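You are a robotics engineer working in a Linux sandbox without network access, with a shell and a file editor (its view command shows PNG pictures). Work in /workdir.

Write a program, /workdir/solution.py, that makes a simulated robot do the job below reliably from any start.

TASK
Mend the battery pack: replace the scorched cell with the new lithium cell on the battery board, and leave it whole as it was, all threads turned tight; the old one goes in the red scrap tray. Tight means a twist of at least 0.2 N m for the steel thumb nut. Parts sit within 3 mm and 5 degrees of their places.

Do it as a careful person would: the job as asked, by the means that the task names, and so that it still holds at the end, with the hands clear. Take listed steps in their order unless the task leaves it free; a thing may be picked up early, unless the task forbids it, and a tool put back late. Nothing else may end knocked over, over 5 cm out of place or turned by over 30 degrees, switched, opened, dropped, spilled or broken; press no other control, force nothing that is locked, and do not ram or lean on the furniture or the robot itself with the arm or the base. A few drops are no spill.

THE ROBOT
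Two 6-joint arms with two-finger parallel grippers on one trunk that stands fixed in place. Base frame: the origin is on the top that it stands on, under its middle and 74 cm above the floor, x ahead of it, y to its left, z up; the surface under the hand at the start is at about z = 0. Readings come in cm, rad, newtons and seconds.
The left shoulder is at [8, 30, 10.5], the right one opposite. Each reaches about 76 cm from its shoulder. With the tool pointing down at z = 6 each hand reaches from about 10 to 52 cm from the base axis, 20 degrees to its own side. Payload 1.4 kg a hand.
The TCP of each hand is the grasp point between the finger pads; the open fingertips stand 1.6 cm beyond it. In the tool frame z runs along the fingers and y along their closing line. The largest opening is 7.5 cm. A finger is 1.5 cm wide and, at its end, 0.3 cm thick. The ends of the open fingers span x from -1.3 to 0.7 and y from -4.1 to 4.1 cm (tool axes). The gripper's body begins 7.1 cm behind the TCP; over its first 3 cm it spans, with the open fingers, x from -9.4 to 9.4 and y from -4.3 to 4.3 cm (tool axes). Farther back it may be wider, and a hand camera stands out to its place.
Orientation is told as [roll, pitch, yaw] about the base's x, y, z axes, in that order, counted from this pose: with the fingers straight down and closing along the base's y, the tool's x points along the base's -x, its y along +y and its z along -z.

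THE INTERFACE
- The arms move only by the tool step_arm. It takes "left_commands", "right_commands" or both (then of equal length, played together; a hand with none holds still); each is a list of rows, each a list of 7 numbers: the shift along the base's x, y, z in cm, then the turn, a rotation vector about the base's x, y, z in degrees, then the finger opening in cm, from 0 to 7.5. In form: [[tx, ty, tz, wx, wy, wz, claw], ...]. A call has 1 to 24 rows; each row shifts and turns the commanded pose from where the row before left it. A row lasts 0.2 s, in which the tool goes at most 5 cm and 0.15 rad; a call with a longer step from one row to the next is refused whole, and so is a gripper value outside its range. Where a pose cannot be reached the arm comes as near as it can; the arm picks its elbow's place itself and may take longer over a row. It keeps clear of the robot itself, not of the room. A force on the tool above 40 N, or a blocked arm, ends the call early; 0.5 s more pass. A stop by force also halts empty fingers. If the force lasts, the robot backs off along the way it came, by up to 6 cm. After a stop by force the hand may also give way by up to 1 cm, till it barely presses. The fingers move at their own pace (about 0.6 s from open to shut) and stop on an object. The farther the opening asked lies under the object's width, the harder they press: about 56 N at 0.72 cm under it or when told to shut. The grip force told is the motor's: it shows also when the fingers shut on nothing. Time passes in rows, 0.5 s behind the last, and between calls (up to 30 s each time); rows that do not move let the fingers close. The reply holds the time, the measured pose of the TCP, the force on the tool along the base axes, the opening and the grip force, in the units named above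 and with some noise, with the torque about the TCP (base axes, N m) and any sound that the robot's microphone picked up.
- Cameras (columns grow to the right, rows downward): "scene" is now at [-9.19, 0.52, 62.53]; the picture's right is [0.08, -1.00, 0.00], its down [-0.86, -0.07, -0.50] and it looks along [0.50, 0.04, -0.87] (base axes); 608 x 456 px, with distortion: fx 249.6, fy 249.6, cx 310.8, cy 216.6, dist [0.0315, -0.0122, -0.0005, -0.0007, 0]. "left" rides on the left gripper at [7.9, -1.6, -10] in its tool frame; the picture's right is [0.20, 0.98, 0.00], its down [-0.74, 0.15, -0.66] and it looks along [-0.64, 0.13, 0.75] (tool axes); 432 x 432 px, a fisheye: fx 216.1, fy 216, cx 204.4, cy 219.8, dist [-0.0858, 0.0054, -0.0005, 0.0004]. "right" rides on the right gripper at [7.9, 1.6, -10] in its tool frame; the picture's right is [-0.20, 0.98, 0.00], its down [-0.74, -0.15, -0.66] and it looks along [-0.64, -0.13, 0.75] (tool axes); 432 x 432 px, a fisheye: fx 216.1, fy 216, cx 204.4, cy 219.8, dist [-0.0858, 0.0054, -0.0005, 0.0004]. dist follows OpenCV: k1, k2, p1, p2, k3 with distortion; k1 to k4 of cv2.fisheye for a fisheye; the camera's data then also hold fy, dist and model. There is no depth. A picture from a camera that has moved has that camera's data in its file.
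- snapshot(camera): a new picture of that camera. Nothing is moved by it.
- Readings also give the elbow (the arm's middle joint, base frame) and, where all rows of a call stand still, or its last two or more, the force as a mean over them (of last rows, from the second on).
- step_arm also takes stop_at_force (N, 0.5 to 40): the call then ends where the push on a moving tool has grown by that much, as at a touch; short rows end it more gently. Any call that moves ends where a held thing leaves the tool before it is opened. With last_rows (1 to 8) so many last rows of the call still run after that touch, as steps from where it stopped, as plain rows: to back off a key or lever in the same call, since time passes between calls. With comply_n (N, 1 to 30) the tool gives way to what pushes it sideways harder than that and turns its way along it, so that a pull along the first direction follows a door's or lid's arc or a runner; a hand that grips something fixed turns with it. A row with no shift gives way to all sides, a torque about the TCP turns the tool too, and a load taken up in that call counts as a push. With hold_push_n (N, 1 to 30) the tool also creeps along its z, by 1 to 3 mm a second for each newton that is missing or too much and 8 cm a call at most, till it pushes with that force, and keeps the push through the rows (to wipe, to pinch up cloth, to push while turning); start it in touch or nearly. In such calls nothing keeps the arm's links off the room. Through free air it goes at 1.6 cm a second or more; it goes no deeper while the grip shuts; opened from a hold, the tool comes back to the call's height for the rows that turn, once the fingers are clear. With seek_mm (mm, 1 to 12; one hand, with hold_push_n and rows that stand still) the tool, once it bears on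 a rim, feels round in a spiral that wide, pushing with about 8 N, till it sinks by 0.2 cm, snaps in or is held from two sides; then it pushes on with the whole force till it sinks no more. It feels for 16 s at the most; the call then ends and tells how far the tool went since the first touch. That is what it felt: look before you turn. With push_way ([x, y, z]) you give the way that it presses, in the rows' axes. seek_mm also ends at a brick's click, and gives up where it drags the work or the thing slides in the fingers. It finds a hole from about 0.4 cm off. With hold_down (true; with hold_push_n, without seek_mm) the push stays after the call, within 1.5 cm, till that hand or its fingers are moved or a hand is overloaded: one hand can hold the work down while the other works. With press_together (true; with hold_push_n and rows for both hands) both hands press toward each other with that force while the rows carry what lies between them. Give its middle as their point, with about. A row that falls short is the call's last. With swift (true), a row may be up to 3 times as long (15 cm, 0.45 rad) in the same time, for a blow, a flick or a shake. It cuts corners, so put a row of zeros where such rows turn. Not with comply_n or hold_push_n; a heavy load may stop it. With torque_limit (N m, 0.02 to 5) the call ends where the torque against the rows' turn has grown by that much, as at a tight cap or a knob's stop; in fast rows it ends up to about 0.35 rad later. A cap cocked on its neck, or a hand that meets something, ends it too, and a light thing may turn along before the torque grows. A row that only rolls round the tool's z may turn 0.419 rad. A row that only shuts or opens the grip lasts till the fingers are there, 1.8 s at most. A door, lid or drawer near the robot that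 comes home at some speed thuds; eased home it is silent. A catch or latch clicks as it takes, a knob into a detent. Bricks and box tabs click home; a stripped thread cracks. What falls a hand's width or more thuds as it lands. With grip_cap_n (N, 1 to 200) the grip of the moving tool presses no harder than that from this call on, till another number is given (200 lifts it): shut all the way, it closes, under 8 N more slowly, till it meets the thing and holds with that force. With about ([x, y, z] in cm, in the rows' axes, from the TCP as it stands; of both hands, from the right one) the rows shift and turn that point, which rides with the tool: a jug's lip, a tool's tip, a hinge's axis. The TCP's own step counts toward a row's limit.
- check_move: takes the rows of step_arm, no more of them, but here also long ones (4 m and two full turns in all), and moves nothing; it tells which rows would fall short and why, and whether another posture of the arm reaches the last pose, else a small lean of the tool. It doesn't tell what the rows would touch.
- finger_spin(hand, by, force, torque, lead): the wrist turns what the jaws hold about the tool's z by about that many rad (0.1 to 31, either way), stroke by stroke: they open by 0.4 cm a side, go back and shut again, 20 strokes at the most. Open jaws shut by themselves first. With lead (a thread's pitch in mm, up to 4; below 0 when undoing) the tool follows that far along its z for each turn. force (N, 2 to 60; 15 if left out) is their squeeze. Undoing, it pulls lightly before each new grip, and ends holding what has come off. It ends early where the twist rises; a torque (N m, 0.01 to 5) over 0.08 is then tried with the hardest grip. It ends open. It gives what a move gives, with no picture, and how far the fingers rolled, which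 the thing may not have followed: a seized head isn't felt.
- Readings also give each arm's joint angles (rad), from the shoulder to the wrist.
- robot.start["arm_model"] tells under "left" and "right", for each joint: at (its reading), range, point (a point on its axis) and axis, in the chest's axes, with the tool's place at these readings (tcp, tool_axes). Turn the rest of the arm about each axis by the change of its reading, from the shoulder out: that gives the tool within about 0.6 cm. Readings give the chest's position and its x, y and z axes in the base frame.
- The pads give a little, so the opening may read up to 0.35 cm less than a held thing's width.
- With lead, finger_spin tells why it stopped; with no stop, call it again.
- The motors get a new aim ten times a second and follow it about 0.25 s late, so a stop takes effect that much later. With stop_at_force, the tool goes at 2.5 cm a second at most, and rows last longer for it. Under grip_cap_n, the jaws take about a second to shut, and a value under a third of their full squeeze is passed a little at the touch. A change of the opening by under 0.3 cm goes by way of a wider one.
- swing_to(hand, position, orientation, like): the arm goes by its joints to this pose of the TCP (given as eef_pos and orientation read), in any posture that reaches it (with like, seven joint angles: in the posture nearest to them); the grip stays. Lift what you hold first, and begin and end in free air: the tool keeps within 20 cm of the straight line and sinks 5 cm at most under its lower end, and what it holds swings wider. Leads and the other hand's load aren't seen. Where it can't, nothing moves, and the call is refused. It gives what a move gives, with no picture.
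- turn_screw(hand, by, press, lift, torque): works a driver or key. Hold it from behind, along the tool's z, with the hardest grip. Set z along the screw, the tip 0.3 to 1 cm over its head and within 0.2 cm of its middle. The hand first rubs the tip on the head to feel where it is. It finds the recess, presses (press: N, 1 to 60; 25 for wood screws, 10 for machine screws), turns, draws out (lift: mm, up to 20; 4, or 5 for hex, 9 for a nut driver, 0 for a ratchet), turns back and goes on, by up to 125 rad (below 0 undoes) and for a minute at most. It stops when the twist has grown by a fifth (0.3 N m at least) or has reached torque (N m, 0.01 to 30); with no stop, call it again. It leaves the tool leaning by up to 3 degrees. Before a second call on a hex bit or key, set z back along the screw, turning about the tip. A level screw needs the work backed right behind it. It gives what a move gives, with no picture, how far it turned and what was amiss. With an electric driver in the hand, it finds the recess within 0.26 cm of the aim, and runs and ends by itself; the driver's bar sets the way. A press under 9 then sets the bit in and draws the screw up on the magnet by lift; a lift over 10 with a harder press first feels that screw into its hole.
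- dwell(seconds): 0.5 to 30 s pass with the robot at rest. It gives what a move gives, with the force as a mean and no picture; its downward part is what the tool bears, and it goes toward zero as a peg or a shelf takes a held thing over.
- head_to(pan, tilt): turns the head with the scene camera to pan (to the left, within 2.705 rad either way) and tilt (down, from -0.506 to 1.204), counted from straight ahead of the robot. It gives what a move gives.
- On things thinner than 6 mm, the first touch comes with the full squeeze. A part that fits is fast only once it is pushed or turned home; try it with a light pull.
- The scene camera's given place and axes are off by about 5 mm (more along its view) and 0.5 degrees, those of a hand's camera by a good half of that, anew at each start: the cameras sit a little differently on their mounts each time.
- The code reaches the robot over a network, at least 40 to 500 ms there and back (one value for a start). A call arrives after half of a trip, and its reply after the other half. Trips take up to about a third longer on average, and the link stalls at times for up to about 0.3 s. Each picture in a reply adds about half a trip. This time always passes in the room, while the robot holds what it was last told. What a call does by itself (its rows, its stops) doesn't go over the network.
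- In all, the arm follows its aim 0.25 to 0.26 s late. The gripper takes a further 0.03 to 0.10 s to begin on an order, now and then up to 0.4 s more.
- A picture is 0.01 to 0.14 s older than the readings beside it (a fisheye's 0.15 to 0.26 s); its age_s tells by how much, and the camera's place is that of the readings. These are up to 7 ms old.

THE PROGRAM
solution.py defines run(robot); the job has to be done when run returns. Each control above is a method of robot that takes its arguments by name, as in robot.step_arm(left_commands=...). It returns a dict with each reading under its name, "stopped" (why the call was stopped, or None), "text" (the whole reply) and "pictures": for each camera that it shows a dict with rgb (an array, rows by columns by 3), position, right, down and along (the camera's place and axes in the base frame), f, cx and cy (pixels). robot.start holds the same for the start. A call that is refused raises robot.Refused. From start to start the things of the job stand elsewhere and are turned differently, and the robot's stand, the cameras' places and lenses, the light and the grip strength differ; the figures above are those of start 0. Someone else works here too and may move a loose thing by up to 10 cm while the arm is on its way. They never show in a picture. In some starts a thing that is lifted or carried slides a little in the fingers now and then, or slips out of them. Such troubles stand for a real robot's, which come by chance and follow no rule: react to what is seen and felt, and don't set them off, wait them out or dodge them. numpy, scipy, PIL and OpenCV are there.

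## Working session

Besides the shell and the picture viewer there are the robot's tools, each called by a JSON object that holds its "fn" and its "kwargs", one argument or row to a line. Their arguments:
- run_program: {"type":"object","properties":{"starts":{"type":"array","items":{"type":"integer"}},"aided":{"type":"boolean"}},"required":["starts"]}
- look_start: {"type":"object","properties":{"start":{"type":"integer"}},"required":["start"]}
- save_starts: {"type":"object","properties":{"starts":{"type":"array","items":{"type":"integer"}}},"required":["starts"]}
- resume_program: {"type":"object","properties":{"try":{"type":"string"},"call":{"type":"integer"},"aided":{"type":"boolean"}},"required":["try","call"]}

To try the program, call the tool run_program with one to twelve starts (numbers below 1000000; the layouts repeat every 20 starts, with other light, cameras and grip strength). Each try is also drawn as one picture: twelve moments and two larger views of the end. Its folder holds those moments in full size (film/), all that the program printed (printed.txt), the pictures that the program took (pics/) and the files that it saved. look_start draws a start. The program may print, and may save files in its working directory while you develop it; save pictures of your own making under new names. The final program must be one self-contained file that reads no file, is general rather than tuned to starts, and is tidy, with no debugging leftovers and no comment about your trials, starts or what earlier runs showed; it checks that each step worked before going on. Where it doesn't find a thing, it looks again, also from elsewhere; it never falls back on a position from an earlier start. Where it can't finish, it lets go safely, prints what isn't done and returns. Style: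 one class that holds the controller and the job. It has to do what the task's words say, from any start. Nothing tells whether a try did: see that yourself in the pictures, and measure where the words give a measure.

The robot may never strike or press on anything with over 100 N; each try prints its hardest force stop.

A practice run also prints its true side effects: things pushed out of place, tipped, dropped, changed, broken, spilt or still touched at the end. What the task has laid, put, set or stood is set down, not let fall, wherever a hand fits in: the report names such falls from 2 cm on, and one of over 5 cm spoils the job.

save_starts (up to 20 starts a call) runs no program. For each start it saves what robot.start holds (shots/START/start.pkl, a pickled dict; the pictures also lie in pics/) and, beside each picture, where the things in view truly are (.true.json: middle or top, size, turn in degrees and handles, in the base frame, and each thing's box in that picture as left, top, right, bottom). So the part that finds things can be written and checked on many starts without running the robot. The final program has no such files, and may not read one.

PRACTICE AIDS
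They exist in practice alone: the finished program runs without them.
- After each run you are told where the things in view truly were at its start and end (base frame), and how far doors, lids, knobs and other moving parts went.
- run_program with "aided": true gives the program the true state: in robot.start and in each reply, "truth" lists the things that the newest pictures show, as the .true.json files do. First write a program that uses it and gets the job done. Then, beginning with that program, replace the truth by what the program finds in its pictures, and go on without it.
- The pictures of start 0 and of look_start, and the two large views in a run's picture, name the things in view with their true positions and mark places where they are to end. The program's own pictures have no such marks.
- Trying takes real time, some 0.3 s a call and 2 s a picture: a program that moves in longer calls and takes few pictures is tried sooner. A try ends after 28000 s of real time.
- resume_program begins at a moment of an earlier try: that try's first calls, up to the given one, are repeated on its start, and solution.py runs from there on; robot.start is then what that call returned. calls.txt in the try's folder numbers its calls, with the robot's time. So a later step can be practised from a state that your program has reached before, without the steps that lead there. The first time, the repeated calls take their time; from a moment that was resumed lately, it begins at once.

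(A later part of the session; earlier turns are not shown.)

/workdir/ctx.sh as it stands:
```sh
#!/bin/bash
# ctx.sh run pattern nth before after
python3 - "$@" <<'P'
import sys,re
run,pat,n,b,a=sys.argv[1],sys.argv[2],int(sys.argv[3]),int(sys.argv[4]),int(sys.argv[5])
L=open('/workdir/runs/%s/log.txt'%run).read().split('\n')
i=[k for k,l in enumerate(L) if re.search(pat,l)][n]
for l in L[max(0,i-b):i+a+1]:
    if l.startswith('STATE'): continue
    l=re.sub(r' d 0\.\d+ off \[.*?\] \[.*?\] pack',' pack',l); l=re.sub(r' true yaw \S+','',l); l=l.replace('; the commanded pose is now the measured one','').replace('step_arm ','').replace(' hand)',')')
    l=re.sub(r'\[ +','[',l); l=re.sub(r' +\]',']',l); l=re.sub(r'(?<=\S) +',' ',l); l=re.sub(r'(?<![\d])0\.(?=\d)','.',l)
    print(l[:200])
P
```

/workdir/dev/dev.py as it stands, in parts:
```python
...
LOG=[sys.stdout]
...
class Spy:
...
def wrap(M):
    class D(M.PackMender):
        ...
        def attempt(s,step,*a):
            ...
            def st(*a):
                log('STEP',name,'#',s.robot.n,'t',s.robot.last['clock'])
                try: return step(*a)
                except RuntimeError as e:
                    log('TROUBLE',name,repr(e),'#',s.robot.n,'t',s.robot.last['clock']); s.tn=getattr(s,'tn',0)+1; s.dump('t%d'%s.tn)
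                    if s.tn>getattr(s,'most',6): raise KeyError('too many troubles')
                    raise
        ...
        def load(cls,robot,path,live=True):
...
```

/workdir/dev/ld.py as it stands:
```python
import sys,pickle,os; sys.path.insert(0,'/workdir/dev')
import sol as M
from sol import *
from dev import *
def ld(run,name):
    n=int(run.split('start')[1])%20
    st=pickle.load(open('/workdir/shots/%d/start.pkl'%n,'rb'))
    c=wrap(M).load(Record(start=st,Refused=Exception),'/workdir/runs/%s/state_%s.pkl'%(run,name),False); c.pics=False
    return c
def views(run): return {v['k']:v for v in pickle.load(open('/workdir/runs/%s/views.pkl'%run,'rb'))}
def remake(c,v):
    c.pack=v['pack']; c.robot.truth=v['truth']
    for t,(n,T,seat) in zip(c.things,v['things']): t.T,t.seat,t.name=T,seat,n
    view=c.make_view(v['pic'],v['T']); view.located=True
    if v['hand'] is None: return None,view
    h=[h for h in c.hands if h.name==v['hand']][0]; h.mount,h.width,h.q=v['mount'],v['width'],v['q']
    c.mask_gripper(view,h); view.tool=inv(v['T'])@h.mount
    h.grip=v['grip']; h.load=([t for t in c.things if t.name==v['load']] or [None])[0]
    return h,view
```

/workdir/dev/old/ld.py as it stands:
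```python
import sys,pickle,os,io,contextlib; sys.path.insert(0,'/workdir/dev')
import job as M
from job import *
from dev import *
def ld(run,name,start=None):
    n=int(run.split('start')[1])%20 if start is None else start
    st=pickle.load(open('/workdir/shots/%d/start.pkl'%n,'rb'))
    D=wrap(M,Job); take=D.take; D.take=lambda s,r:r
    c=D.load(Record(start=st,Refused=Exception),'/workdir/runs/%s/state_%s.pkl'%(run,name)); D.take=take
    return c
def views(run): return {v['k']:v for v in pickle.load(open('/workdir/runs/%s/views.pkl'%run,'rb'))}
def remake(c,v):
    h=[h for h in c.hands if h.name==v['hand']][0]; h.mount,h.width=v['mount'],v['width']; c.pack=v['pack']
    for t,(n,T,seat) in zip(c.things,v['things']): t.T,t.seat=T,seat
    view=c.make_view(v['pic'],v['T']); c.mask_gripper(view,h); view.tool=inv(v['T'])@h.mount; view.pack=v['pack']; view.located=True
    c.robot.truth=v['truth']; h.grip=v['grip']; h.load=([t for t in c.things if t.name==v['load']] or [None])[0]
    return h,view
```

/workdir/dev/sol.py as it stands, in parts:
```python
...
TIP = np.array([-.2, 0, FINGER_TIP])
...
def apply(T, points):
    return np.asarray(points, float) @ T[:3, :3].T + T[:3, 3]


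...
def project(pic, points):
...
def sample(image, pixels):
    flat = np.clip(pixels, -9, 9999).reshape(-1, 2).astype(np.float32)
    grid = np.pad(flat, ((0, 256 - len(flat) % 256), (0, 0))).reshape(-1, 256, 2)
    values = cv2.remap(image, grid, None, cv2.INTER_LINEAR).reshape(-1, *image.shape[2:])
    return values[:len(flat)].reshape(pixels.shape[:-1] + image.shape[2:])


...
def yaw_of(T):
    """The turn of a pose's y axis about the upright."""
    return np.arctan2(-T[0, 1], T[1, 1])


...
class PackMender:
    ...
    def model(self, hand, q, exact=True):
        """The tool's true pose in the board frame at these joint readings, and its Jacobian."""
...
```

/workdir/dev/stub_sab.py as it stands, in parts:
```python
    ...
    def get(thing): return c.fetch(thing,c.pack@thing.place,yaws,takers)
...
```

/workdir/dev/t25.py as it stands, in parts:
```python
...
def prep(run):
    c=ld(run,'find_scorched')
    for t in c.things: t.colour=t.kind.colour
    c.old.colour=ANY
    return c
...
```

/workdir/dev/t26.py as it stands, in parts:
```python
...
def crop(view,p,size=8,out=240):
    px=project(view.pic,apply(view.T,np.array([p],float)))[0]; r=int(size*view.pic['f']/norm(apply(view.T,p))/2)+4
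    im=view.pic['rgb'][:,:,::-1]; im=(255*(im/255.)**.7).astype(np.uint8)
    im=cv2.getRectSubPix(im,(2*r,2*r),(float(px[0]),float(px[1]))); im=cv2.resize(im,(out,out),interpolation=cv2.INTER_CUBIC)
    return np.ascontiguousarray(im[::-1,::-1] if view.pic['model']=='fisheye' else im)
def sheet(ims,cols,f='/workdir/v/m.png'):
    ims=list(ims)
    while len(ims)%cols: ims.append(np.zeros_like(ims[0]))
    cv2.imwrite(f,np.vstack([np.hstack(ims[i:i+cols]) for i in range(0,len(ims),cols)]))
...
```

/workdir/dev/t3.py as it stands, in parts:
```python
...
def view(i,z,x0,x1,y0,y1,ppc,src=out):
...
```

```bash
cd /workdir; for d in runs/027_start*; do echo "== $d"; grep -E "^(DROP|SEEK|HELD|ORACLE|TROUBLE|real)" $d/log.txt | sed -E "s/RuntimeError//; s/array//g; s/  +/ /g; s/\[ /[/g; s/ \]/]/g; s/(get|take_off)_[a-z]+ //" | cut -c1-150; done
```

```text
== runs/027_start40
HELD (([-7.9, -15.3, 4.8]), 1, -129.0) [-7.85 -15.27 4.78] tilt [-0.5 -0.4] yaw -14.8 t 260.9
DROP right nut mat [3.81 -23.75 8.07] tilt [0.2 -54.1] yaw -90.4 -> (([3.7, -22.7, 1.7]), 0, 156.0)
SEEK OK [3.71 -22.66 1.7] tilt [-0. -0.] yaw 0.1 (([3.7, -22.7, 1.7]), 0, 156.0) t 283.8
HELD (([3.4, -22.8, 5.1]), 0, 156.0) [3.41 -22.79 5.13] tilt [-0. 0.] yaw 0.2 t 297.9
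DROP right nut pack [-2.1 -7.31 12.67] tilt [-0.2 -0.7] yaw 14.8 -> (([-4.7, -7.4, 2.1]), 164, 12.0)
SEEK OK [-4.74 -7.32 1.7] tilt [0. -0.] FLIP yaw -180.0 (([-4.7, -7.4, 2.1]), 164, 12.0) t 316.3
HELD (([-7.8, -13.7, 4.6]), 0, 120.0) [-7.79 -13.63 4.62] tilt [0.2 0.2] yaw 104.7 t 522.8
DROP right nut mat [7.17 -19.83 9.18] tilt [-12.4 -47.3] yaw 75.1 -> (([7.5, -18.7, 1.7]), 0, 90.0)
SEEK OK [7.52 -18.71 1.7] tilt [-0. -0.] yaw -5.4 (([7.5, -18.7, 1.7]), 0, 90.0) t 543.5
HELD (([7. , -18.9, 4.5]), 2, 91.0) [6.98 -18.96 4.52] tilt [1.3 0.4] yaw -90.1 t 564.5
DROP right nut mat [0.07 -23.02 8.88] tilt [-47.1 -12.3] yaw 16.0 -> (([4.4, -21.5, 1.7]), 180, 21.0)
SEEK OK [4.4 -21.51 1.7] tilt [0. -0.] FLIP yaw 180.0 (([4.4, -21.5, 1.7]), 180, 21.0) t 588.3
TROUBLE ('the right nut is not to be seen') # 414 t 701.2
TROUBLE ('the right nut could not be lifted') # 441 t 747.1
TROUBLE ('the right nut could not be lifted') # 454 t 765.1
TROUBLE ('the right nut could not be lifted') # 466 t 782.5
TROUBLE ('the right nut could not be lifted') # 479 t 800.4
TROUBLE ('the right nut is not where it was') # 485 t 809.4
real time 1732 cpu 129 sim 809.4
== runs/027_start41
HELD (([10.4, -7.5, 4.5]), 1, -71.0) [10.52 -7.59 4.53] tilt [0.2 0.2] yaw 59.8 t 239.6
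real time 641 cpu 10 sim 247.3
== runs/027_start42
HELD (([5.8, 12.1, 4.4]), 1, -50.0) [5.94 12.23 4.44] tilt [0.1 -0.1] yaw -45.1 t 283.6
DROP left nut mat [4.95 14.39 8.86] tilt [-48.9 -0.2] yaw -1.4 -> (([6.2, 14.4, 1.7]), 0, -7.0)
SEEK OK [6.15 14.48 1.7] tilt [-0. 0.] yaw 0.0 (([6.2, 14.4, 1.7]), 0, -7.0) t 305.6
HELD (([6. , 14.4, 6.2]), 0, -7.0) [5.92 14.57 6.29] tilt [1.9 -3.] yaw -59.9 t 320.6
real time 800 cpu 16 sim 325.5
== runs/027_start43
HELD (([-7.4, -6.3, 7.1]), 2, 44.0) [-7.27 -6.18 7.08] tilt [1.3 1.2] yaw 15.1 t 30.6
DROP new cell mat [4.49 -12.9 5.86] tilt [-22.2 -13.6] yaw 29.3 -> (([1.9, -14.4, 1.9]), 90, 123.0)
SEEK OK [1.92 -14.42 1.9] tilt [-48.2 -31.] FLIP yaw -124.7 (([1.9, -14.4, 1.9]), 90, 123.0) t 47.0
HELD (([9.6, -7.9, 7.]), 1, -107.0) [9.67 -7.75 7.] tilt [1.3 0.2] yaw 45.3 t 90.0
DROP new cell pack [2.66 -6.35 14.8] tilt [1.2 0.3] yaw 29.9 -> (([2.7, -6.5, 4.9]), 0, -122.0)
SEEK BAD None (([2.7, -6.5, 4.9]), 0, -122.0) t 152.7
ORACLE [2.71 -6.5 4.9] tilt [0. -0.] yaw 180.0 0.6575342465753424
HELD (([10.1, -6.1, 7.1]), 0, -62.0) [10.22 -6.04 7.09] tilt [0.2 -0.1] yaw 45.2 t 194.9
DROP new cell mat [-0.56 -21.15 6.33] tilt [-24. 13.1] yaw -29.9 -> (([-9.4, -21.8, 1.9]), 90, 167.0)
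SEEK OK [-9.35 -21.8 1.9] tilt [12.8 55.8] yaw -5.2 (([-9.4, -21.8, 1.9]), 90, 167.0) t 214.8
TROUBLE ('the new cell is out of reach') # 177 t 214.8
TROUBLE ('the new cell is out of reach') # 194 t 220.9
TROUBLE ('the new cell is out of reach') # 209 t 220.9
TROUBLE ('the new cell is out of reach') # 224 t 220.9
TROUBLE ('the new cell is out of reach') # 239 t 220.9
TROUBLE ('the new cell is out of reach') # 254 t 220.9
real time 572 cpu 35 sim 220.9
== runs/027_start44
HELD (([-7.8, -15.4, 4.6]), 0, -131.0) [-7.83 -15.26 4.59] tilt [-2.6 0.7] yaw -15.0 t 240.0
DROP right nut mat [-3.57 -16.89 8.67] tilt [-43.2 -25.3] yaw 30.2 -> (([-8.7, 15.1, 2.4]), 90, -82.0)
SEEK BAD None (([-8.7, 15.1, 2.4]), 90, -82.0) t 333.7
ORACLE [-8.66 15.26 2.4] tilt [-56.8 -7.4] yaw -64.8 0.7857142857142857
HELD (([10.5, -1.3, 5.]), 0, -100.0) [10.6 -1.35 4.95] tilt [-0.1 -0.2] yaw 74.5 t 394.6
DROP right nut pack [2.79 -2.95 11.6] tilt [0.4 0.4] yaw 45.0 -> (([3. , -3.1, 2.3]), 0, -129.0)
SEEK BAD [7.76 -15.4 2.3] tilt [0.9 -57.3] yaw -20.1 (([3. , -3.1, 2.3]), 0, -129.0) t 424.5
ORACLE [2.98 -3.01 2.3] tilt [0. 0.] yaw 180.0 0.8928571428571429
HELD (([-7.4, -15.2, 4.8]), 1, -24.0) [-7.43 -15.09 4.85] tilt [2.2 -0.9] yaw -15.1 t 478.5
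DROP right nut mat [2.8 -28.29 7.8] tilt [-13.3 -53.5] yaw -106.6 -> (([3.4, -27.1, 1.7]), 0, -115.0)
SEEK OK [3.4 -27.1 1.7] tilt [-0. 0.] yaw -0.7 (([3.4, -27.1, 1.7]), 0, -115.0) t 501.1
HELD (([3.3, -27. , 4.8]), 0, -114.0) [3.32 -27. 4.86] tilt [0.3 0.1] yaw -0.1 t 515.8
DROP right nut mat [7.35 -27.82 7.97] tilt [-13.1 -52.8] yaw -105.5 -> (([7.9, -26.7, 1.7]), 0, 143.0)
SEEK OK [7.82 -26.69 1.7] tilt [0. -0.] yaw 0.0 (([7.9, -26.7, 1.7]), 0, 143.0) t 539.0
HELD (([7.7, -26.7, 4.4]), 0, 144.0) [7.76 -26.73 4.36] tilt [0.3 0.] yaw 74.5 t 554.2
DROP right nut pack [1.36 -8.51 12.62] tilt [-0.3 -0.6] yaw 104.8 -> (([1.3, -9.5, 2.3]), 180, -137.0)
SEEK OK [1.33 -9.45 2.25] tilt [0. 0.] FLIP yaw 179.9 (([1.3, -9.5, 2.3]), 180, -137.0) t 574.5
TROUBLE ('the right nut is out of reach') # 472 t 763.9
TROUBLE ('the right nut is not to be seen') # 604 t 969.7
TROUBLE ('the right nut is not to be seen') # 652 t 1055.7
TROUBLE ('the right nut is not to be seen') # 696 t 1133.4
TROUBLE ('the right nut is not to be seen') # 743 t 1218.3
TROUBLE ('the right nut is not to be seen') # 798 t 1312.3
real time 2642 cpu 289 sim 1312.3
== runs/027_start45
TROUBLE ('the right nut slipped out of the fingers') # 125 t 248.6
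HELD (([-8.1, -9.3, 4.9]), 0, 18.0) [-8.1 -9.41 4.95] tilt [0.1 -0.] yaw 89.9 t 311.8
DROP right nut mat [3.16 -21.89 9.04] tilt [-48.8 -0.5] yaw -0.4 -> (([4.6, -21.9, 1.7]), 0, -73.0)
SEEK BAD [4.86 -22.12 2.1] tilt [-37.9 19.7] yaw 152.6 (([4.6, -21.9, 1.7]), 0, -73.0) t 332.2
ORACLE [4.55 -21.92 1.7] tilt [0. -0.] yaw -179.5 0.7678571428571429
HELD (([4.7, -22.1, 4.9]), 1, -72.0) [4.69 -22.08 4.91] tilt [1. 0.1] yaw -15.1 t 353.6
DROP right nut pack [2.36 -5.64 12.91] tilt [0.3 -0.2] yaw 29.6 -> (([5.4, -5.7, 2.2]), 157, -144.0)
SEEK BAD None (([5.4, -5.7, 2.2]), 157, -144.0) t 447.8
ORACLE [5.4 -5.68 2.2] tilt [-22.4 -0.1] FLIP yaw 0.3 0.9545454545454546
TROUBLE ('there is no free place for the right nut') # 265 t 474.9
TROUBLE ('there is no free place for the right nut') # 268 t 483.8
TROUBLE ('there is no free place for the right nut') # 269 t 483.8
TROUBLE ('there is no free place for the right nut') # 270 t 483.8
TROUBLE ('there is no free place for the right nut') # 271 t 483.8
TROUBLE ('there is no free place for the right nut') # 272 t 483.8
real time 1209 cpu 84 sim 483.8
== runs/027_start46
HELD (([7.4, 12. , 4.6]), 1, -58.0) [7.41 12.04 4.6] tilt [1. -0.3] yaw -30.3 t 279.5
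DROP left nut mat [-3.89 16. 9.09] tilt [-42.4 25.] yaw -29.7 -> (([-3. , 15.5, 1.7]), 0, -56.0)
SEEK OK [-2.98 15.56 1.7] tilt [0. -0.] yaw -0.0 (([-3. , 15.5, 1.7]), 0, -56.0) t 301.4
HELD (([-3. , 15.5, 5.5]), 1, -52.0) [-3.07 15.49 5.54] tilt [-0.7 -0.9] yaw 59.9 t 318.9
DROP left nut pack [0.43 8.13 12.45] tilt [-1.6 0.5] yaw 0.1 -> (([1.8, 8.3, 2.3]), 180, -55.0)
SEEK OK [1.78 8.34 2.25] tilt [0. -0.] FLIP yaw 180.0 (([1.8, 8.3, 2.3]), 180, -55.0) t 386.1
TROUBLE ('there is no free place for the left nut') # 217 t 402.9
TROUBLE ('there is no free place for the left nut') # 220 t 412.0
TROUBLE ('there is no free place for the left nut') # 221 t 412.0
TROUBLE ('there is no free place for the left nut') # 222 t 412.0
TROUBLE ('there is no free place for the left nut') # 223 t 412.0
TROUBLE ('there is no free place for the left nut') # 224 t 412.0
real time 1026 cpu 58 sim 412.0
== runs/027_start47
HELD (([-1.3, -27.7, 7.6]), 0, 12.0) [-1.16 -27.71 7.63] tilt [-0.3 0.1] yaw -0.1 t 38.4
DROP new cell mat [-2.51 -14.82 4.97] tilt [25.2 -44.4] yaw -59.0 -> (([2.6, -12.6, 1.9]), 90, 49.0)
SEEK OK [2.58 -12.57 1.9] tilt [43.3 -37.6] FLIP yaw -154.6 (([2.6, -12.6, 1.9]), 90, 49.0) t 58.9
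HELD (([-10.4, 0.6, 7.1]), 1, 27.0) [-10.32 0.68 6.98] tilt [0.4 1.] yaw 59.8 t 216.2
DROP new cell pack [0.55 -2.72 14.86] tilt [0.7 0.6] yaw 45.4 -> (([10.3, -6.4, 1.9]), 90, -62.0)
SEEK OK [10.28 -6.39 1.9] tilt [-50.7 -26.7] yaw -143.7 (([10.3, -6.4, 1.9]), 90, -62.0) t 234.1
TROUBLE ('the new cell is out of reach') # 134 t 234.1
TROUBLE ('the new cell is out of reach') # 137 t 239.8
TROUBLE ('the new cell is out of reach') # 138 t 239.8
TROUBLE ('the new cell is out of reach') # 139 t 239.8
TROUBLE ('the new cell is out of reach') # 140 t 239.8
TROUBLE ('the new cell is out of reach') # 141 t 239.8
real time 535 cpu 26 sim 239.8
== runs/027_start48
HELD (([4.2, -31.4, 4.7]), 1, -118.0) [4.26 -31.48 4.76] tilt [0.2 -0.1] yaw -15.0 t 265.1
DROP right nut mat [0.31 -23.01 8.78] tilt [-48.1 -0.1] yaw -0.7 -> (([3. , -23.1, 2.4]), 90, -91.0)
SEEK BAD [0.84 9.34 2.1] tilt [-6.3 -42.2] yaw -98.4 (([3. , -23.1, 2.4]), 90, -91.0) t 352.5
ORACLE [3.33 -23.11 2.4] tilt [-57.3 1.1] yaw -165.1 0.7321428571428571
TROUBLE ('the right nut is not to be seen') # 274 t 506.5
TROUBLE ('the right nut is out of reach') # 311 t 582.0
TROUBLE ('the right nut is out of reach') # 314 t 588.1
TROUBLE ('the right nut is out of reach') # 315 t 588.1
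TROUBLE ('the right nut is out of reach') # 316 t 588.1
TROUBLE ('the right nut is out of reach') # 317 t 588.1
real time 1332 cpu 115 sim 588.1
== runs/027_start49
HELD (([-7.3, -13.6, 4.7]), 1, -14.0) [-7.26 -13.57 4.71] tilt [-0.4 -0.7] yaw 105.0 t 263.9
DROP right nut mat [-1.66 -22.08 8.32] tilt [14.5 -52.6] yaw -74.0 -> (([-1.5, -20.8, 3.3]), 0, 163.0)
SEEK OK [-1.49 -20.78 3.3] tilt [-0. -0.] yaw -0.0 (([-1.5, -20.8, 3.3]), 0, 163.0) t 289.8
HELD (([-1.7, -20.9, 5.1]), 1, 163.0) [-1.64 -20.9 5.04] tilt [0.3 0.2] yaw 90.0 t 305.0
DROP right nut pack [0.96 -6.85 12.64] tilt [-0.6 -0.1] yaw 75.5 -> (([22.5, 12.6, 1.3]), 90, -90.0)
SEEK BAD [-1.74 -26.46 3.9] tilt [-1.5 57.3] yaw 48.5 (([22.5, 12.6, 1.3]), 90, -90.0) t 392.1
real time 947 cpu 41 sim 392.1
== runs/027_start50
HELD (([-7.7, 15. , 4.7]), 0, 4.0) [-7.77 15.2 4.74] tilt [1.9 0.6] yaw 14.9 t 243.7
DROP left nut mat [5.5 17.82 8.41] tilt [-45.9 -13.] yaw 13.1 -> (([11. , 15.1, 1.7]), 180, 121.0)
SEEK OK [11.02 15.13 1.7] tilt [-0. 0.] FLIP yaw -179.0 (([11. , 15.1, 1.7]), 180, 121.0) t 262.5
TROUBLE ('the left nut is not where it was') # 149 t 270.2
HELD (([-7.9, 13.2, 4.7]), 180, -103.0) [-7.91 13.24 4.65] tilt [0.3 -0.] FLIP yaw -149.8 t 336.5
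DROP left nut pack [-1.27 9.72 12.3] tilt [0.3 -0.2] FLIP yaw 135.0 -> (([0.1, 12.3, 1.7]), 0, 126.0)
SEEK OK [0.08 12.31 1.7] tilt [-0. -0.] yaw -0.0 (([0.1, 12.3, 1.7]), 0, 126.0) t 355.3
HELD (([-7.4, 13.5, 4.6]), 1, 107.0) [-7.42 13.52 4.55] tilt [0.1 -0.3] yaw 29.4 t 392.5
DROP left nut mat [0.48 14.82 8.73] tilt [-42.1 24.2] yaw -30.0 -> (([1.7, 14.1, 1.7]), 0, 46.0)
SEEK OK [1.62 14.1 1.7] tilt [0. -0.] yaw 0.4 (([1.7, 14.1, 1.7]), 0, 46.0) t 413.8
HELD (([1.5, 14.2, 6.2]), 1, 47.0) [1.42 14.18 6.23] tilt [2.3 -2.2] yaw -45.0 t 426.8
real time 1102 cpu 41 sim 432.0
== runs/027_start53
HELD (([10.4, -9.1, 4.5]), 0, -58.0) [10.53 -9.1 4.48] tilt [0.4 0.1] yaw 44.7 t 268.1
DROP right nut mat [6.59 -13.97 7.74] tilt [0.6 -54.5] yaw -89.6 -> (([6.5, -10.7, 2.4]), 90, 152.0)
SEEK BAD [-3.26 25.16 2.1] tilt [42.6 1.3] yaw 1.8 (([6.5, -10.7, 2.4]), 90, 152.0) t 330.6
ORACLE [6.52 -10.78 2.4] tilt [25.5 51.3] FLIP yaw 34.5 0.7222222222222222
TROUBLE ('the right nut is out of reach') # 295 t 500.3
TROUBLE ('the right nut is out of reach') # 419 t 672.5
TROUBLE ('the right nut is out of reach') # 541 t 841.8
TROUBLE ('the right nut is out of reach') # 710 t 1102.0
TROUBLE ('the right nut is not where it was') # 764 t 1192.3
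TROUBLE ('the right nut could not be lifted') # 784 t 1228.3
real time 2596 cpu 181 sim 1228.3
```

```bash
cd /workdir; ./ctx.sh 027_start42 "STEP take_off" 0 0 62 | cut -c1-170
```

```text
STEP take_off_leftnut # 10 t 17.7
 look 7 l 397 .87 238/295 pack [-.01 -.02] -.1 TCP [.57 7.24 13.52] tilt [7.4 6.1] yaw -136.0 w 4.39 # 12 t 23.6
 look 8 l 379 .88 224/273 pack [-.01 -.02] -.1 TCP [.28 7.05 11.7] tilt [7. 6.4] yaw -136.3 w 4.39 # 14 t 26.0
   trim [.07 .05 .1] -> [.04 .03 .12 0.] in 1
   stroke True turns .54 F [-1.1 .9 .6] M [-.31 -.17 -.03] w 2.56 g 58.2 # 18
 look 9 l 371 .88 219/267 pack [-.2 .03] 1.3 TCP [.3 7.13 11.78] tilt [6.7 6.2] yaw -136.0 w 4.43 # 22 t 43.5
   trim [-.31 .01 .02] -> [-.03 .07 .05 0.] in 2
   stroke True turns 1.07 F [-1.5 .5 -.1] M [-.09 -.03 -.03] w 2.62 g 21.8 # 27
 look 10 l 382 .88 227/278 pack [-.34 .1] 2.1 TCP [-.08 7.28 11.88] tilt [7.4 5.7] yaw -136.1 w 4.41 # 31 t 61.6
   trim [-.14 -.07 -.08] -> [-.1 .02 -.08 0.] in 2
   stroke True turns 1.61 F [-2.1 -.4 1.] M [-.15 -.07 -.06] w 2.57 g 21.8 # 36
 look 11 l 372 .85 218/279 pack [-.53 .15] 3.4 TCP [-.3 7.21 11.96] tilt [7.7 5.7] yaw -135.7 w 4.37 # 40 t 80.7
   trim [-.27 .03 -.16] -> [-.13 .1 -.17 0.] in 4
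   stroke True turns 2.14 F [-2.1 .6 -.4] M [-.13 -.04 -.06] w 2.61 g 22.4 # 47
 look 12 l 375 .84 219/288 pack [-.67 .18] 4.2 TCP [-.54 7.1 12.05] tilt [7.8 5.4] yaw -136.3 w 4.41 # 51 t 101.5
   trim [-.28 .14 -.26] -> [-.01 -.05 -.15 0.] in 3
   stroke True turns 2.67 F [-1.3 .7 .7] M [-.15 -.07 -.08] w 2.58 g 21.7 # 57
 look 13 l 382 .85 230/290 pack [-.87 .22] 5.5 TCP [-.85 7.33 12.01] tilt [8.4 4.6] yaw -136.0 w 4.41 # 61 t 121.8
 look 14 l 391 .86 242/300 pack [-.86 .23] 5.6 TCP [-1.2 7.4 11.6] tilt [6.9 6.1] yaw -135.9 w 4.41 # 64 t 126.0
   trim [.01 -.08 .19] -> [.01 -.08 .19 0.] in 0
   stroke True turns 3.21 F [-1.1 .1 -.7] M [-.03 .03 -.06] w 2.62 g 21.9 # 67
 look 15 l 387 .83 238/309 pack [-1.06 .24] 6.9 TCP [-1.27 7.22 11.67] tilt [7. 6.3] yaw -136.2 w 4.4 # 71 t 142.2
   trim [-.25 .09 .13] -> [-.03 .07 .16 0.] in 3
   stroke True turns 3.75 F [-2.5 .4 .2] M [-.13 -.07 -.04] w 2.56 g 21.4 # 77
 look 16 l 382 .83 232/309 pack [-1.32 .3] 8.5 TCP [-1.52 7.36 11.76] tilt [7.2 5.7] yaw -135.9 w 4.37 # 81 t 162.2
   trim [-.46 -.03 .06] -> [-.04 .06 .09 0.] in 2
   stroke True turns 4.28 F [-1.9 1.1 -1.] M [-.14 -.05 -.04] w 2.64 g 22.7 # 86
 look 17 l 384 .81 235/321 pack [-1.47 .34] 9.5 TCP [-1.81 7.23 11.81] tilt [7.6 5.7] yaw -136.2 w 4.43 # 90 t 180.8
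   trim [-.43 .13 .06] -> [-.05 .01 .08 0.] in 2
   stroke True turns 4.82 F [-2.1 -.1 0.] M [-.12 -.08 -.05] w 2.59 g 21.8 # 95
 look 18 l 382 .81 237/325 pack [-1.72 .36] 11.1 TCP [-2.27 7.37 11.86] tilt [8. 5.] yaw -135.9 w 4.39 # 99 t 200.3
 look 19 l 409 .83 264/348 pack [-1.73 .39] 11.2 TCP [-2.76 7.39 11.91] tilt [6.6 6.3] yaw -136.3 w 4.39 # 103 t 205.7
   trim [.02 -.01 .02] -> [.02 -.01 .02 0.] in 0
   stroke True turns 5.35 F [-1.5 .2 1.3] M [-.12 -.12 -.05] w 2.63 g 22.2 # 105
 look 20 l 391 .81 249/340 pack [-1.95 .42] 12.6 TCP [-2.69 7.33 11.94] tilt [6.5 6.5] yaw -135.9 w 4.43 # 109 t 221.3
   trim [-.4 .06 .04] -> [-.02 -.04 .08 0.] in 3
   stroke True turns 5.74 F [-.1 1.1 1.5] M [-.31 .04 -.03] w 2.56 g 21.3 # 114
 look 21 l 403 .81 259/353 pack [-2.2 .44] 14.2 TCP [-3.22 7.39 11.93] tilt [7.6 5.9] yaw -136.0 w 4.37 # 117 t 237.9
   trim [-.27 -.05 .09] -> [-.01 -.03 .1 0.] in 2
   stroke True turns 6.28 F [-.6 -.2 1.8] M [-.03 -.01 -.01] w 2.62 g 21.4 # 122
 look 22 l 382 .82 310/391 pack [-2.36 .4] 15.4 TCP [-4.4 6.61 12.02] tilt [-3.8 -9.7] yaw 57.1 w 2.62 # 124 t 249.4
 look 23 l 374 .84 293/363 pack [-2.36 .37] 15.3 TCP [-4.3 6.48 13.86] tilt [-3.7 -9.7] yaw 56.9 w 2.62 # 126 t 252.1
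 look 24 l 390 .85 308/373 pack [-2.36 .38] 15.3 TCP [-4.23 6.42 14.37] tilt [-3.9 -9.5] yaw 56.9 w 2.62 # 128 t 253.9
   hold 25 left nut True [(29, .78), (32, .84), (19, .47)] d [0. 0. 0.] [0. 0. 0.] [-3.99 6.76 13.35] tilt [-.1 .1] yaw 56.9 ERR [.01 -.04 -.05] tilt 3
 look 26 l 226 .76 123/191 pack [-2.43 .33] 15.3 TCP [5.27 12.13 4.48] tilt [-9.8 3.1] yaw -30.5 w 2.57 # 131 t 258.9
   hold 27 left nut True [(27, .75), (28, .78), (10, .26)] d [0. 0. 0.] [0. 0. 0.] [5.63 11.92 3.46] tilt [.1 -.3] yaw -30.5 ERR [-.07 -.08 -.14] tilt 3
 look 28 l 257 .8 147/210 pack [-2.41 .33] 15.6 TCP [5.79 12.64 6.02] tilt [-9.9 2.3] yaw -29.9 w 4.55 # 135 t 265.3
   find 29 left nut True [(35, .62), (35, .62), (35, .62), (36, .64), (22, .31)] [5.77 11.96 1.7] tilt [-0. 0.] yaw -.2 ERR [-.13 -.04 0.] tilt 0
STEP get_leftnut # 135 t 265.3
 look 30 l 525 .85 358/444 pack [-2.36 .47] 15.2 TCP [5.57 12.55 14.41] tilt [-6.9 6.4] yaw -45.0 w 4.98 # 140 t 270.5
   find 31 left nut True [(46, .82), (47, .84), (46, .82), (47, .84), (39, .54)] [5.87 12.1 1.7] tilt [0. -0.] yaw -.5 ERR [-.03 .1 -0.] tilt 0
 look 32 l 346 .67 279/447 pack [-2.32 .56] 15.1 TCP [5.57 12.56 5.47] tilt [-5.9 6.4] yaw -45.2 w 4.98 # 142 t 273.1
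   find 33 left nut True [(34, .61), (35, .62), (35, .62), (35, .62), (36, .5)] [5.95 12.22 1.7] tilt [-0. 0.] yaw .0 ERR [.05 .22 -0.] tilt 0
   trim [.06 .11 -.07] -> [.02 .04 -.17 0.] in 2
 look 34 l 255 .6 188/352 pack [-2.3 .43] 14.9 TCP [5.73 12.48 2.96] tilt [-6.5 6.5] yaw -45.2 w 2.62 # 147 t 279.4
 look 35 l 365 .7 289/446 pack [-2.3 .54] 15.1 TCP [5.62 12.64 5.68] tilt [-6.3 6.3] yaw -45.1 w 2.61 # 150 t 283.6
   hold 36 left nut True [(30, .79), (34, .89), (34, .89)] d [0. 0. 0.] [0. 0. 0.] [5.95 12.27 4.41] tilt [.2 -.1] yaw -45.1 ERR [.15 .17 .01] tilt 1
HELD (array([5.8, 12.1, 4.4]), 1, -50.0) [5.94 12.23 4.44] tilt [.1 -.1] yaw -45.1 t 283.6
DROP left nut mat [4.95 14.39 8.86] tilt [-48.9 -.2] yaw -1.4 -> (array([6.2, 14.4, 1.7]), 0, -7.0)
   find 39 left nut True [(40, .71), (40, .71), (43, .6), (46, .64), (38, .68)] [6.15 14.4 1.7] tilt [0. -0.] yaw -.0 ERR [-.05 0. 0.] tilt 0
 look 40 l 338 .9 205/241 pack [-2.37 .54] 15.1 TCP [6.23 14.18 14.21] tilt [-10.9 3.4] yaw -15.3 w 7.51 # 161 t 305.6
```

```bash
cd /workdir; cat > dev/t41.py <<'E'
import sys,re,glob,numpy as np
np.set_printoptions(suppress=True,precision=2,linewidth=200)
num=lambda s:np.array([float(x) for x in s.split()])
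for d in sorted(sum([glob.glob('/workdir/runs/%s_start*'%r) for r in sys.argv[1:]],[])):
    L=open(d+'/log.txt').read().split('\n'); step=None; out=[]
    for i,l in enumerate(L):
        if l.startswith('STEP'): step=l.split()[1]; first=None; done=False; n=0
        if not step or not step.startswith('take_off') or 'nut' not in step: continue
        if l.startswith('   stroke'): n+=1; turns=float(l.split()[3])
        m=re.search(r'off \[(.*?)\] \[(.*?)\] pack \[(.*?)\] (\S+) TCP.*yaw (\S+) w (\S+)',l)
        if m:
            p=num(m.group(3)); a=np.radians(float(m.group(4))); s=1 if 'left' in step else -1
            nut=p+s*6.8*np.array([-np.sin(a),np.cos(a)])
            if first is None: first=nut
            if float(m.group(6))<2.8 and n>5 and not done:
                done=True; print(d[-11:],step[9:14],'moved',nut-first,'off at end',num(m.group(1)),num(m.group(2)),'yaw',m.group(5))
E
python3 dev/t41.py 026 027
```

```text
026_start20 right moved [ 0.16 -0.1 ] off at end [ 0.3  -0.17 -0.01] [ 0.3 -0.1 -0.3] yaw 140.1
026_start20 leftn moved [-1.05  0.13] off at end [-0.14 -0.19  0.03] [ 0.4 -0.  -0.3] yaw 56.8
026_start21 right moved [ 0.46 -0.09] off at end [ 0.12 -0.16 -0.01] [ 0.3  0.2 -0.2] yaw 138.4
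026_start21 leftn moved [-3.29  0.3 ] off at end [-0.19  0.06 -0.02] [ 0.3 -0.1 -0.4] yaw 45.9
026_start23 right moved [ 0.05 -0.05] off at end [ 0.09 -0.19 -0.  ] [ 0.1  0.5 -0.1] yaw 122.2
026_start23 leftn moved [-0.21  0.29] off at end [ 0.13 -0.21 -0.09] [-0.3  0.5 -0.5] yaw 145.1
026_start26 right moved [ 0.11 -0.03] off at end [ 0.39 -0.11 -0.02] [ 0.4  0.1 -0.2] yaw 140.7
026_start26 leftn moved [-0.66  0.09] off at end [-0.14 -0.1   0.02] [ 0.5 -0.1 -0.1] yaw 56.6
026_start32 right moved [ 0.22 -0.08] off at end [ 0.07 -0.21 -0.02] [ 0.4  0.4 -0.3] yaw 126.5
026_start32 leftn moved [ 0.02 -0.02] off at end [ 0.12 -0.18 -0.1 ] [ 0.   0.2 -0.1] yaw 142.5
026_start33 right moved [ 0.23 -0.09] off at end [ 0.15 -0.03  0.02] [ 0.5  0.4 -0.1] yaw 131.4
026_start33 leftn moved [0.06 0.07] off at end [ 0.05 -0.02 -0.15] [-0.   0.2 -0.4] yaw 149.3
026_start34 right moved [ 0.21 -0.11] off at end [ 0.1  -0.22  0.05] [-0.4  0.2 -0.2] yaw 126.5
026_start34 leftn moved [ 0.21 -0.12] off at end [ 0.21 -0.26  0.04] [-0.2  0.  -0.2] yaw 143.5
026_start35 right moved [ 0.67 -0.13] off at end [ 0.22 -0.24  0.04] [ 0.2  0.3 -0.3] yaw 140.1
026_start35 leftn moved [-2.43  0.2 ] off at end [-0.2  -0.05  0.  ] [ 0.2  0.2 -0.2] yaw 54.8
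026_start36 right moved [ 0.3  -0.06] off at end [ 0.04 -0.02 -0.03] [ 0.1  0.3 -0.1] yaw 121.1
026_start36 leftn moved [-0.77  0.13] off at end [ 0.24 -0.13 -0.07] [-0.4  0.6 -0.4] yaw 142.7
026_start37 right moved [ 0.26 -0.08] off at end [ 0.08 -0.25 -0.02] [ 0.2  0.4 -0.2] yaw 126.0
026_start37 leftn moved [0.44 0.13] off at end [ 0.39 -0.19 -0.05] [ 0.1  0.5 -0.3] yaw 143.3
026_start38 right moved [ 0.08 -0.05] off at end [ 0.08 -0.15 -0.04] [ 0.4  0.2 -0.5] yaw 144.8
026_start38 leftn moved [-2.14  0.21] off at end [-0.07 -0.11  0.02] [ 0.1 -0.1 -0.2] yaw 51.7
026_start39 right moved [ 0.11 -0.07] off at end [ 0.32 -0.09  0.03] [ 0.3 -0.2 -0.2] yaw 132.5
026_start39 leftn moved [-0.36  0.1 ] off at end [ 0.21 -0.2  -0.03] [-0.2 -0.  -0.5] yaw 150.6
027_start40 right moved [ 0.5  -0.22] off at end [ 0.3  -0.15 -0.02] [ 0.2 -0.2 -0.3] yaw 138.8
027_start41 right moved [ 0.36 -0.13] off at end [ 0.3  -0.26  0.01] [ 0.3 -0.2 -0.4] yaw 139.9
027_start42 leftn moved [-4.17  0.18] off at end [-0.2  -0.09  0.01] [ 0.5 -0.1 -0.2] yaw 57.1
027_start44 right moved [ 0.07 -0.07] off at end [ 0.26 -0.17 -0.04] [ 0.3  0.6 -0.3] yaw 141.0
027_start45 right moved [ 0.9  -0.18] off at end [ 0.08 -0.16  0.  ] [-0.3  0.2 -0.3] yaw 125.2
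027_start46 leftn moved [-1.94  0.29] off at end [-0.2   0.03  0.  ] [ 0.5  0.  -0.1] yaw 57.4
027_start48 right moved [ 0.62 -0.15] off at end [ 0.19 -0.2  -0.04] [ 0.2  0.6 -0.3] yaw 125.9
027_start49 right moved [ 0.57 -0.16] off at end [ 0.17 -0.22  0.  ] [ 0.1  0.3 -0.4] yaw 145.2
027_start50 leftn moved [-2.07  0.26] off at end [-0.14  0.14 -0.03] [ 0.1 -0.  -0.2] yaw 39.1
027_start53 right moved [ 0.39 -0.23] off at end [ 0.17 -0.09 -0.  ] [ 0.5  0.  -0.3] yaw 132.2
```

```bash
cd /workdir/dev; cat > t42.py <<'E'
from ld import *
LOG[0]=open(os.devnull,'w')
run,hn,n0,n1=sys.argv[1],sys.argv[2],int(sys.argv[3]),int(sys.argv[4])
c=ld(run,'take_off_%snut'%hn); mv=pickle.load(open('/workdir/runs/%s/moves.pkl'%run,'rb'))
for m in mv:
    if n0<=m['n']<=n1:
        h=[h for h in c.hands if h.name==m['hand']][0]
        tip=lambda q:apply(c.model(h,q)[0],TIP)
        print(m['n'],m['caller'],len(m['aims']),'tip',tip(m['q']),'aim-sag',tip(m['aims'][-1]-m['sag'])-tip(m['q']),'F',m['F'],'M',m['M'],'yaw',round(np.degrees(yaw_of(c.model(h,m['q'])[0]))), 'tilt',np.degrees(c.model(h,m['q'])[0][:2,2]).round(1))
        if m['caller']=='follow' and len(m['aims'])>15 and '-v' in sys.argv:
            print(np.array([tip(a-m['sag']) for a in m['aims'][::3]]).T)
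E
python3 t42.py 027_start42 left 72 95 -v
```

```text
72 trim 2 tip [-1.7   7.03 10.05] aim-sag [-0.47  0.06  0.  ] F [-0.5 -0.2 -0.7] M [-0.01 -0.05  0.  ] yaw -136 tilt [-7.3 -6.3]
73 trim 2 tip [-1.82  7.07 10.06] aim-sag [-0.53  0.08 -0.02] F [ 1.1  0.3 -0.5] M [ 0.   -0.02  0.  ] yaw -136 tilt [-7.5 -6.1]
74 trim 2 tip [-1.86  6.95 10.03] aim-sag [-0.25 -0.18  0.01] F [ 0.2 -0.8 -1.5] M [-0.01 -0.04  0.  ] yaw -136 tilt [-7.7 -6.5]
75 rest 2 tip [-1.82  6.97 10.04] aim-sag [-0.03 -0.02 -0.01] F [-0.1 -0.6  0.3] M [-0.01  0.02  0.01] yaw -136 tilt [-7.6 -6.5]
77 follow 24 tip [-2.09  7.23 10.1 ] aim-sag [ 0.44  0.05 -0.02] F [-2.5  0.4  0.2] M [-0.13 -0.07 -0.04] yaw 56 tilt [4.2 9.1]
[[-1.62 -1.38 -1.36 -1.33 -1.28 -1.72 -1.69 -1.67]
 [ 6.78  7.02  6.99  6.96  6.93  7.33  7.3   7.28]
 [10.07 10.09 10.13 10.17 10.18 10.17 10.11 10.08]]
78 rest 1 tip [-2.25  7.17 10.12] aim-sag [ 0.17  0.06 -0.02] F [-0.3  0.4 -1.1] M [-0.01 -0.01  0.  ] yaw 57 tilt [4.  9.2]
80 follow 26 tip [-1.89  7.08 10.17] aim-sag [-0.45 -0.11 -0.09] F [0.4 0.5 0.1] M [-0.02 -0.02  0.01] yaw -136 tilt [-7.2 -5.8]
[[-1.64 -1.94 -1.9  -1.87 -1.87 -2.34 -2.34 -2.34 -2.34]
 [ 6.92  6.55  6.57  6.57  6.56  7.    6.99  6.98  6.97]
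 [10.1  10.13 10.18 10.21 10.2  10.17 10.12 10.08 10.08]]
82 trim 2 tip [-2.16  7.07 10.15] aim-sag [-0.46  0.04  0.  ] F [0.  0.1 0.2] M [-0.04 -0.06 -0.02] yaw -136 tilt [-8.  -5.9]
83 trim 2 tip [-2.3   6.99 10.14] aim-sag [-0.48  0.1   0.01] F [-0.3  0.1 -1.5] M [ 0.01 -0.03 -0.02] yaw -136 tilt [-8.3 -6.1]
84 rest 2 tip [-2.3   7.03 10.13] aim-sag [-0.   -0.04  0.01] F [-0.9  0.4  0.9] M [-0.03 -0.06 -0.01] yaw -136 tilt [-8.3 -6.1]
86 follow 24 tip [-2.45  7.2  10.17] aim-sag [ 0.32  0.12 -0.  ] F [-1.9  1.1 -1. ] M [-0.14 -0.05 -0.04] yaw 56 tilt [4.  9.5]
[[-2.12 -1.88 -1.86 -1.83 -1.78 -2.2  -2.17 -2.16]
 [ 6.87  7.1   7.07  7.03  7.    7.39  7.36  7.33]
 [10.15 10.17 10.21 10.25 10.27 10.26 10.2  10.17]]
87 rest 1 tip [-2.53  7.13 10.2 ] aim-sag [ 0.07  0.07 -0.03] F [ 1.  -0.1 -0.5] M [0.   0.04 0.03] yaw 57 tilt [3.8 9.5]
89 follow 26 tip [-2.2   6.92 10.22] aim-sag [-0.61  0.09 -0.06] F [1.4 0.2 0.3] M [-0.02 -0.02  0.01] yaw -136 tilt [-7.6 -5.7]
[[-2.34 -2.42 -2.38 -2.35 -2.35 -2.8  -2.8  -2.8  -2.8 ]
 [ 6.71  6.6   6.62  6.63  6.62  7.04  7.03  7.02  7.01]
 [10.18 10.21 10.25 10.29 10.28 10.25 10.2  10.16 10.16]]
91 trim 2 tip [-2.45  7.01 10.19] aim-sag [-0.46  0.12  0.03] F [-0.1  0.  -1. ] M [ 0.03 -0.05  0.  ] yaw -136 tilt [-8.3 -5.6]
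92 trim 2 tip [-2.57  7.05 10.2 ] aim-sag [-0.5   0.15  0.01] F [ 0.4 -0.5  0.5] M [ 0.   -0.01  0.02] yaw -136 tilt [-8.4 -5.6]
93 rest 2 tip [-2.56  7.09 10.21] aim-sag [-0.01 -0.04 -0.01] F [0.1 0.6 0.3] M [-0.03 -0.02 -0.02] yaw -136 tilt [-8.4 -5.6]
95 follow 24 tip [-2.85  7.22 10.27] aim-sag [ 0.39  0.11 -0.03] F [-2.1 -0.1  0. ] M [-0.12 -0.08 -0.05] yaw 56 tilt [ 3.5 10. ]
[[-2.39 -2.15 -2.15 -2.14 -2.11 -2.56 -2.53 -2.5 ]
 [ 6.92  7.18  7.15  7.11  7.06  7.45  7.39  7.34]
 [10.22 10.24 10.28 10.33 10.34 10.33 10.28 10.24]]
```

```bash
cd /workdir; ./ctx.sh 027_start40 "^SEEK" 1 0 60 | grep -v trim | sed -E 's/\[\([0-9]+, [^]]*\]//; s/ [0-9]+\/[0-9]+ pack \[[^]]*\] \S+//' | cut -c1-150
```

```text
SEEK OK [-4.74 -7.32 1.7] tilt [0. -0.] FLIP yaw -180.0 (array([-4.7, -7.4, 2.1]), 164, 12.0) t 316.3
STEP get_rightnut # 176 t 316.3
 look 53 r 595 .88 TCP [-5.07 -7.59 13.91] tilt [-32.4 .3] yaw 179.8 w 4.96 # 179 t 322.8
   find 54 right nut True  [-4.87 -7.37 1.7] tilt [-0. 0.] yaw .0 ERR [-.17 .03 -.4] tilt 164
 look 55 r 469 .86 TCP [-5.28 -8.07 5.14] tilt [-32.4 .7] yaw 179.8 w 4.96 # 181 t 325.0
   find 56 right nut True  [-4.75 -7.33 1.7] tilt [0. -0.] yaw -.1 ERR [-.05 .07 -.4] tilt 164
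 look 57 r 354 .8 TCP [-5.41 -7.29 2.71] tilt [-32.5 -.1] yaw -180.0 w 2.6 # 184 t 328.8
 look 58 r 494 .87 TCP [-5.56 -7.71 5.83] tilt [-32.2 1.] yaw -180.0 w 2.54 # 187 t 332.7
   hold 59 right nut True  d [.08 .03 -.21] [.1 2.1 0.] [-5.08 -7.75 5.03] tilt [-1.8 1.2] yaw -179.9 ERR [-.18 .05 -.17] tilt 164
 look 60 r 189 .9 TCP [-7.54 -14.35 4.7] tilt [-4.7 14.4] yaw 105.0 w 2.54 # 191 t 339.2
   hold 61 right nut True  d [0. 0. 0.] [0. 0. 0.] [-7.5 -14.55 3.78] tilt [3.7 -16.6] yaw 105.3 ERR [-.1 .15 -.02] tilt 177
 look 62 r 175 .9 41/41 nopack pack [.24 -.08] 1.5 TCP [-7.12 -14.71 6.39] tilt [-5.2 14.6] yaw 105.1 w 4.64 # 195 t 344.7
   find 63 right nut True  [-7.49 -15.24 1.7] tilt [0. -0.] FLIP yaw 176.8 ERR [.01 .06 -0.] tilt 180
 look 64 r 286 .94 TCP [-8.05 -14.77 14.42] tilt [-19.7 22.7] yaw 122.5 w 5.03 # 199 t 349.5
   find 65 right nut True  [-7.48 -15.26 1.7] tilt [0. -0.] yaw -8.7 ERR [.02 .04 -0.] tilt 180
 look 66 r 399 .83 TCP [-7.82 -14.81 5.08] tilt [-16.5 28.5] yaw 120.0 w 5.03 # 201 t 352.0
   find 67 right nut True  [-7.48 -15.23 1.7] tilt [0. 0.] FLIP yaw 179.8 ERR [.02 .07 -0.] tilt 180
 look 68 r 330 .84 TCP [-7.69 -14.89 3.15] tilt [-16.3 28.] yaw 120.1 w 2.59 # 204 t 356.1
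 look 69 r 418 .84 TCP [-7.61 -14.66 5.95] tilt [-16.4 27.8] yaw 120.1 w 2.58 # 207 t 360.0
   hold 70 right nut True  d [0. 0. 0.] [0. 0. 0.] [-7.45 -15.02 4.49] tilt [.1 .3] FLIP yaw -59.9 ERR [-.05 .08 -.01] tilt 180
 look 71 r 227 .8 TCP [-8.43 -14.72 4.91] tilt [-25.7 -24.9] yaw 45.1 w 2.58 # 212 t 370.1
   hold 72 right nut True  d [0. 0. 0.] [0. 0. 0.] [-7.55 -13.8 4.11] tilt [38.8 38.7] FLIP yaw -132.5 ERR [.05 -0. .01] tilt 107
 look 73 r 331 .78 TCP [-8.13 -14.12 6.8] tilt [-26.4 -26.3] yaw 44.8 w 4.58 # 216 t 376.1
   find 74 right nut False 
   find 76 right nut True  [-.55 -6.92 10.4] tilt [-0. 0.] yaw -.0 ERR [6.65 7.28 8.] tilt 90
 look 77 r 522 .86 TCP [-.4 -6.9 17.43] tilt [-19.2 -19.3] yaw 45.4 w 7.48 # 221 t 387.5
   find 78 right nut False 
 look 79 r 536 .9 TCP [-4.05 -4.1 14.06] tilt [-9.8 -5.3] yaw 30.3 w 7.48 # 224 t 390.5
   find 80 right nut True  [-3.33 24.54 2.1] tilt [42.7 -.2] yaw -.3 ERR [-3.33 17.94 -8.3] tilt 0
 look 81 r 398 .92 TCP [3.98 -3.8 14.21] tilt [-7.3 -25.9] yaw 74.9 w 7.48 # 227 t 396.9
   find 82 right nut True  [-.4 .97 11.] tilt [-57.3 -.5] yaw -171.7 ERR [-.4 -5.63 .6] tilt 0
 look 83 l 546 .91 TCP [-.94 1.23 17.62] tilt [-18.4 19.1] yaw -45.4 w 7.5 # 231 t 407.4
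   find 84 right nut False 
 look 85 l 398 .89 TCP [3.77 5.06 14.52] tilt [-6.1 9.7] yaw -60.0 w 7.5 # 234 t 410.4
   find 86 right nut False 
 look 87 l 557 .89 TCP [-3.74 5.1 13.89] tilt [-10.3 -3.5] yaw 15.1 w 7.5 # 237 t 416.9
   find 88 right nut False 
 look 89 l 491 .82 TCP [-5.86 20.06 14.29] tilt [-11.7 3.4] yaw -15.1 w 7.5 # 241 t 423.8
   find 90 right nut True  [-10.02 31.9 2.3] tilt [-51.6 24.8] FLIP yaw 171.2 ERR [-10.02 25.3 -8.1] tilt 0
 look 91 l 154 .85 TCP [-10.25 31.34 14.44] tilt [-11.7 -2.7] yaw 14.7 w 7.5 # 244 t 429.8
   find 92 right nut False 
 look 93 l 245 .94 TCP [8.16 20.14 14.36] tilt [-11.1 3.1] yaw -15.3 w 7.5 # 247 t 433.5
   find 94 right nut False 
 look 95 r 426 .87 TCP [-5.99 -19.95 14.57] tilt [-10.4 -6.3] yaw 29.7 w 7.48 # 251 t 440.9
   find 96 right nut True  [-7.15 -14.17 2.3] tilt [43.4 37.4] FLIP yaw 24.4 ERR [.05 .03 -.1] tilt 90
 look 97 r 392 .84 TCP [-7.1 -13.9 13.94] tilt [-8.3 -8.] yaw 44.8 w 7.48 # 254 t 446.4
   find 98 right nut True  [-7.17 -14.22 2.3] tilt [40.3 40.8] FLIP yaw 16.5 ERR [.03 -.02 -.1] tilt 90
 look 99 r 375 .89 TCP [-7.2 -14.24 14.25] tilt [-6.4 -6.7] yaw 45.7 w 4.97 # 258 t 449.6
   find 100 right nut True  [-7.19 -14.22 2.3] tilt [39.9 41.1] FLIP yaw 30.3 ERR [.01 -.02 -.1] tilt 90
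 look 101 r 219 .9 TCP [-7.39 -14.47 6.73] tilt [-6. -6.3] yaw 45.6 w 4.97 # 260 t 451.8
   find 102 right nut True  [-7.13 -14.17 2.3] tilt [41.3 39.7] FLIP yaw -170.8 ERR [.07 .03 -.1] tilt 90
 look 103 r 164 .9 19/20 nopack pack [.32 -.08] 1.5 TCP [-7.17 -14.24 3.27] tilt [-6.7 -6.4] yaw 44.1 w 2.64 # 263 t 455.7
 look 104 r 210 .9 43/44 nopack pack [.32 -.08] 1.5 TCP [-6.94 -14.05 6.35] tilt [-6.7 -6.4] yaw 44.1 w 2.61 # 266 t 459.4
   hold 105 right nut True  d [0. 0. 0.] [0. 0. 0.] [-6.85 -13.92 5.39] tilt [40.9 40.1] yaw 25.4 ERR [.15 .18 -.11] tilt 90
 look 106 r 291 .8 TCP [-7.49 -13.54 5.49] tilt [-3.4 5.9] yaw 119.8 w 2.61 # 270 t 467.0
   hold 107 right nut True  d [0. 0. 0.] [0. 0. 0.] [-7.45 -13.65 4.51] tilt [-27.6 47.7] FLIP yaw -60.3 ERR [-.05 .05 -.09] tilt 106
 look 108 r 302 .81 TCP [-7.55 -13.37 7.05] tilt [-3.5 5.7] yaw 120.3 w 4.61 # 274 t 473.0
   find 109 right nut True  [-6.47 -13.6 2.3] tilt [-27.6 50.2] FLIP yaw -101.1 ERR [.03 -0. -0.] tilt 90
```

```bash
cd /workdir/dev; cat > t43.py <<'E'
from t26 import *
LOG[0]=open(os.devnull,'w'); ims=[]
for n in (40,44,48,53,49):
    run='027_start%d'%n; c=prep(run); V=views(run); got=[]
    for k,v in V.items():
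        s=[x for x in v['truth'] if 'nut' in x['name'] and 30<x['tilt']<150 and x['centre'][2]<2.6]
        if not s or v.get('load'): continue
        p=np.array(s[0]['centre'])-v['H']; h,view=remake(c,v); px=project(view.pic,apply(view.T,p[None]))
        if sample(view.free,px)[0]<.9: continue
        d=norm(apply(view.T,p)); key=(tuple(np.round(p)),int(d/7))
        if key in got: continue
        got.append(key); im=crop(view,p,6,160); cv2.putText(im,'%d %d t%d d%d'%(n,k,s[0]['tilt'],d),(3,14),0,.45,(0,255,255),1); ims.append(im)
print(len(ims)); sheet(ims[:45],9)
E
python3 t43.py
```

```text
59
```

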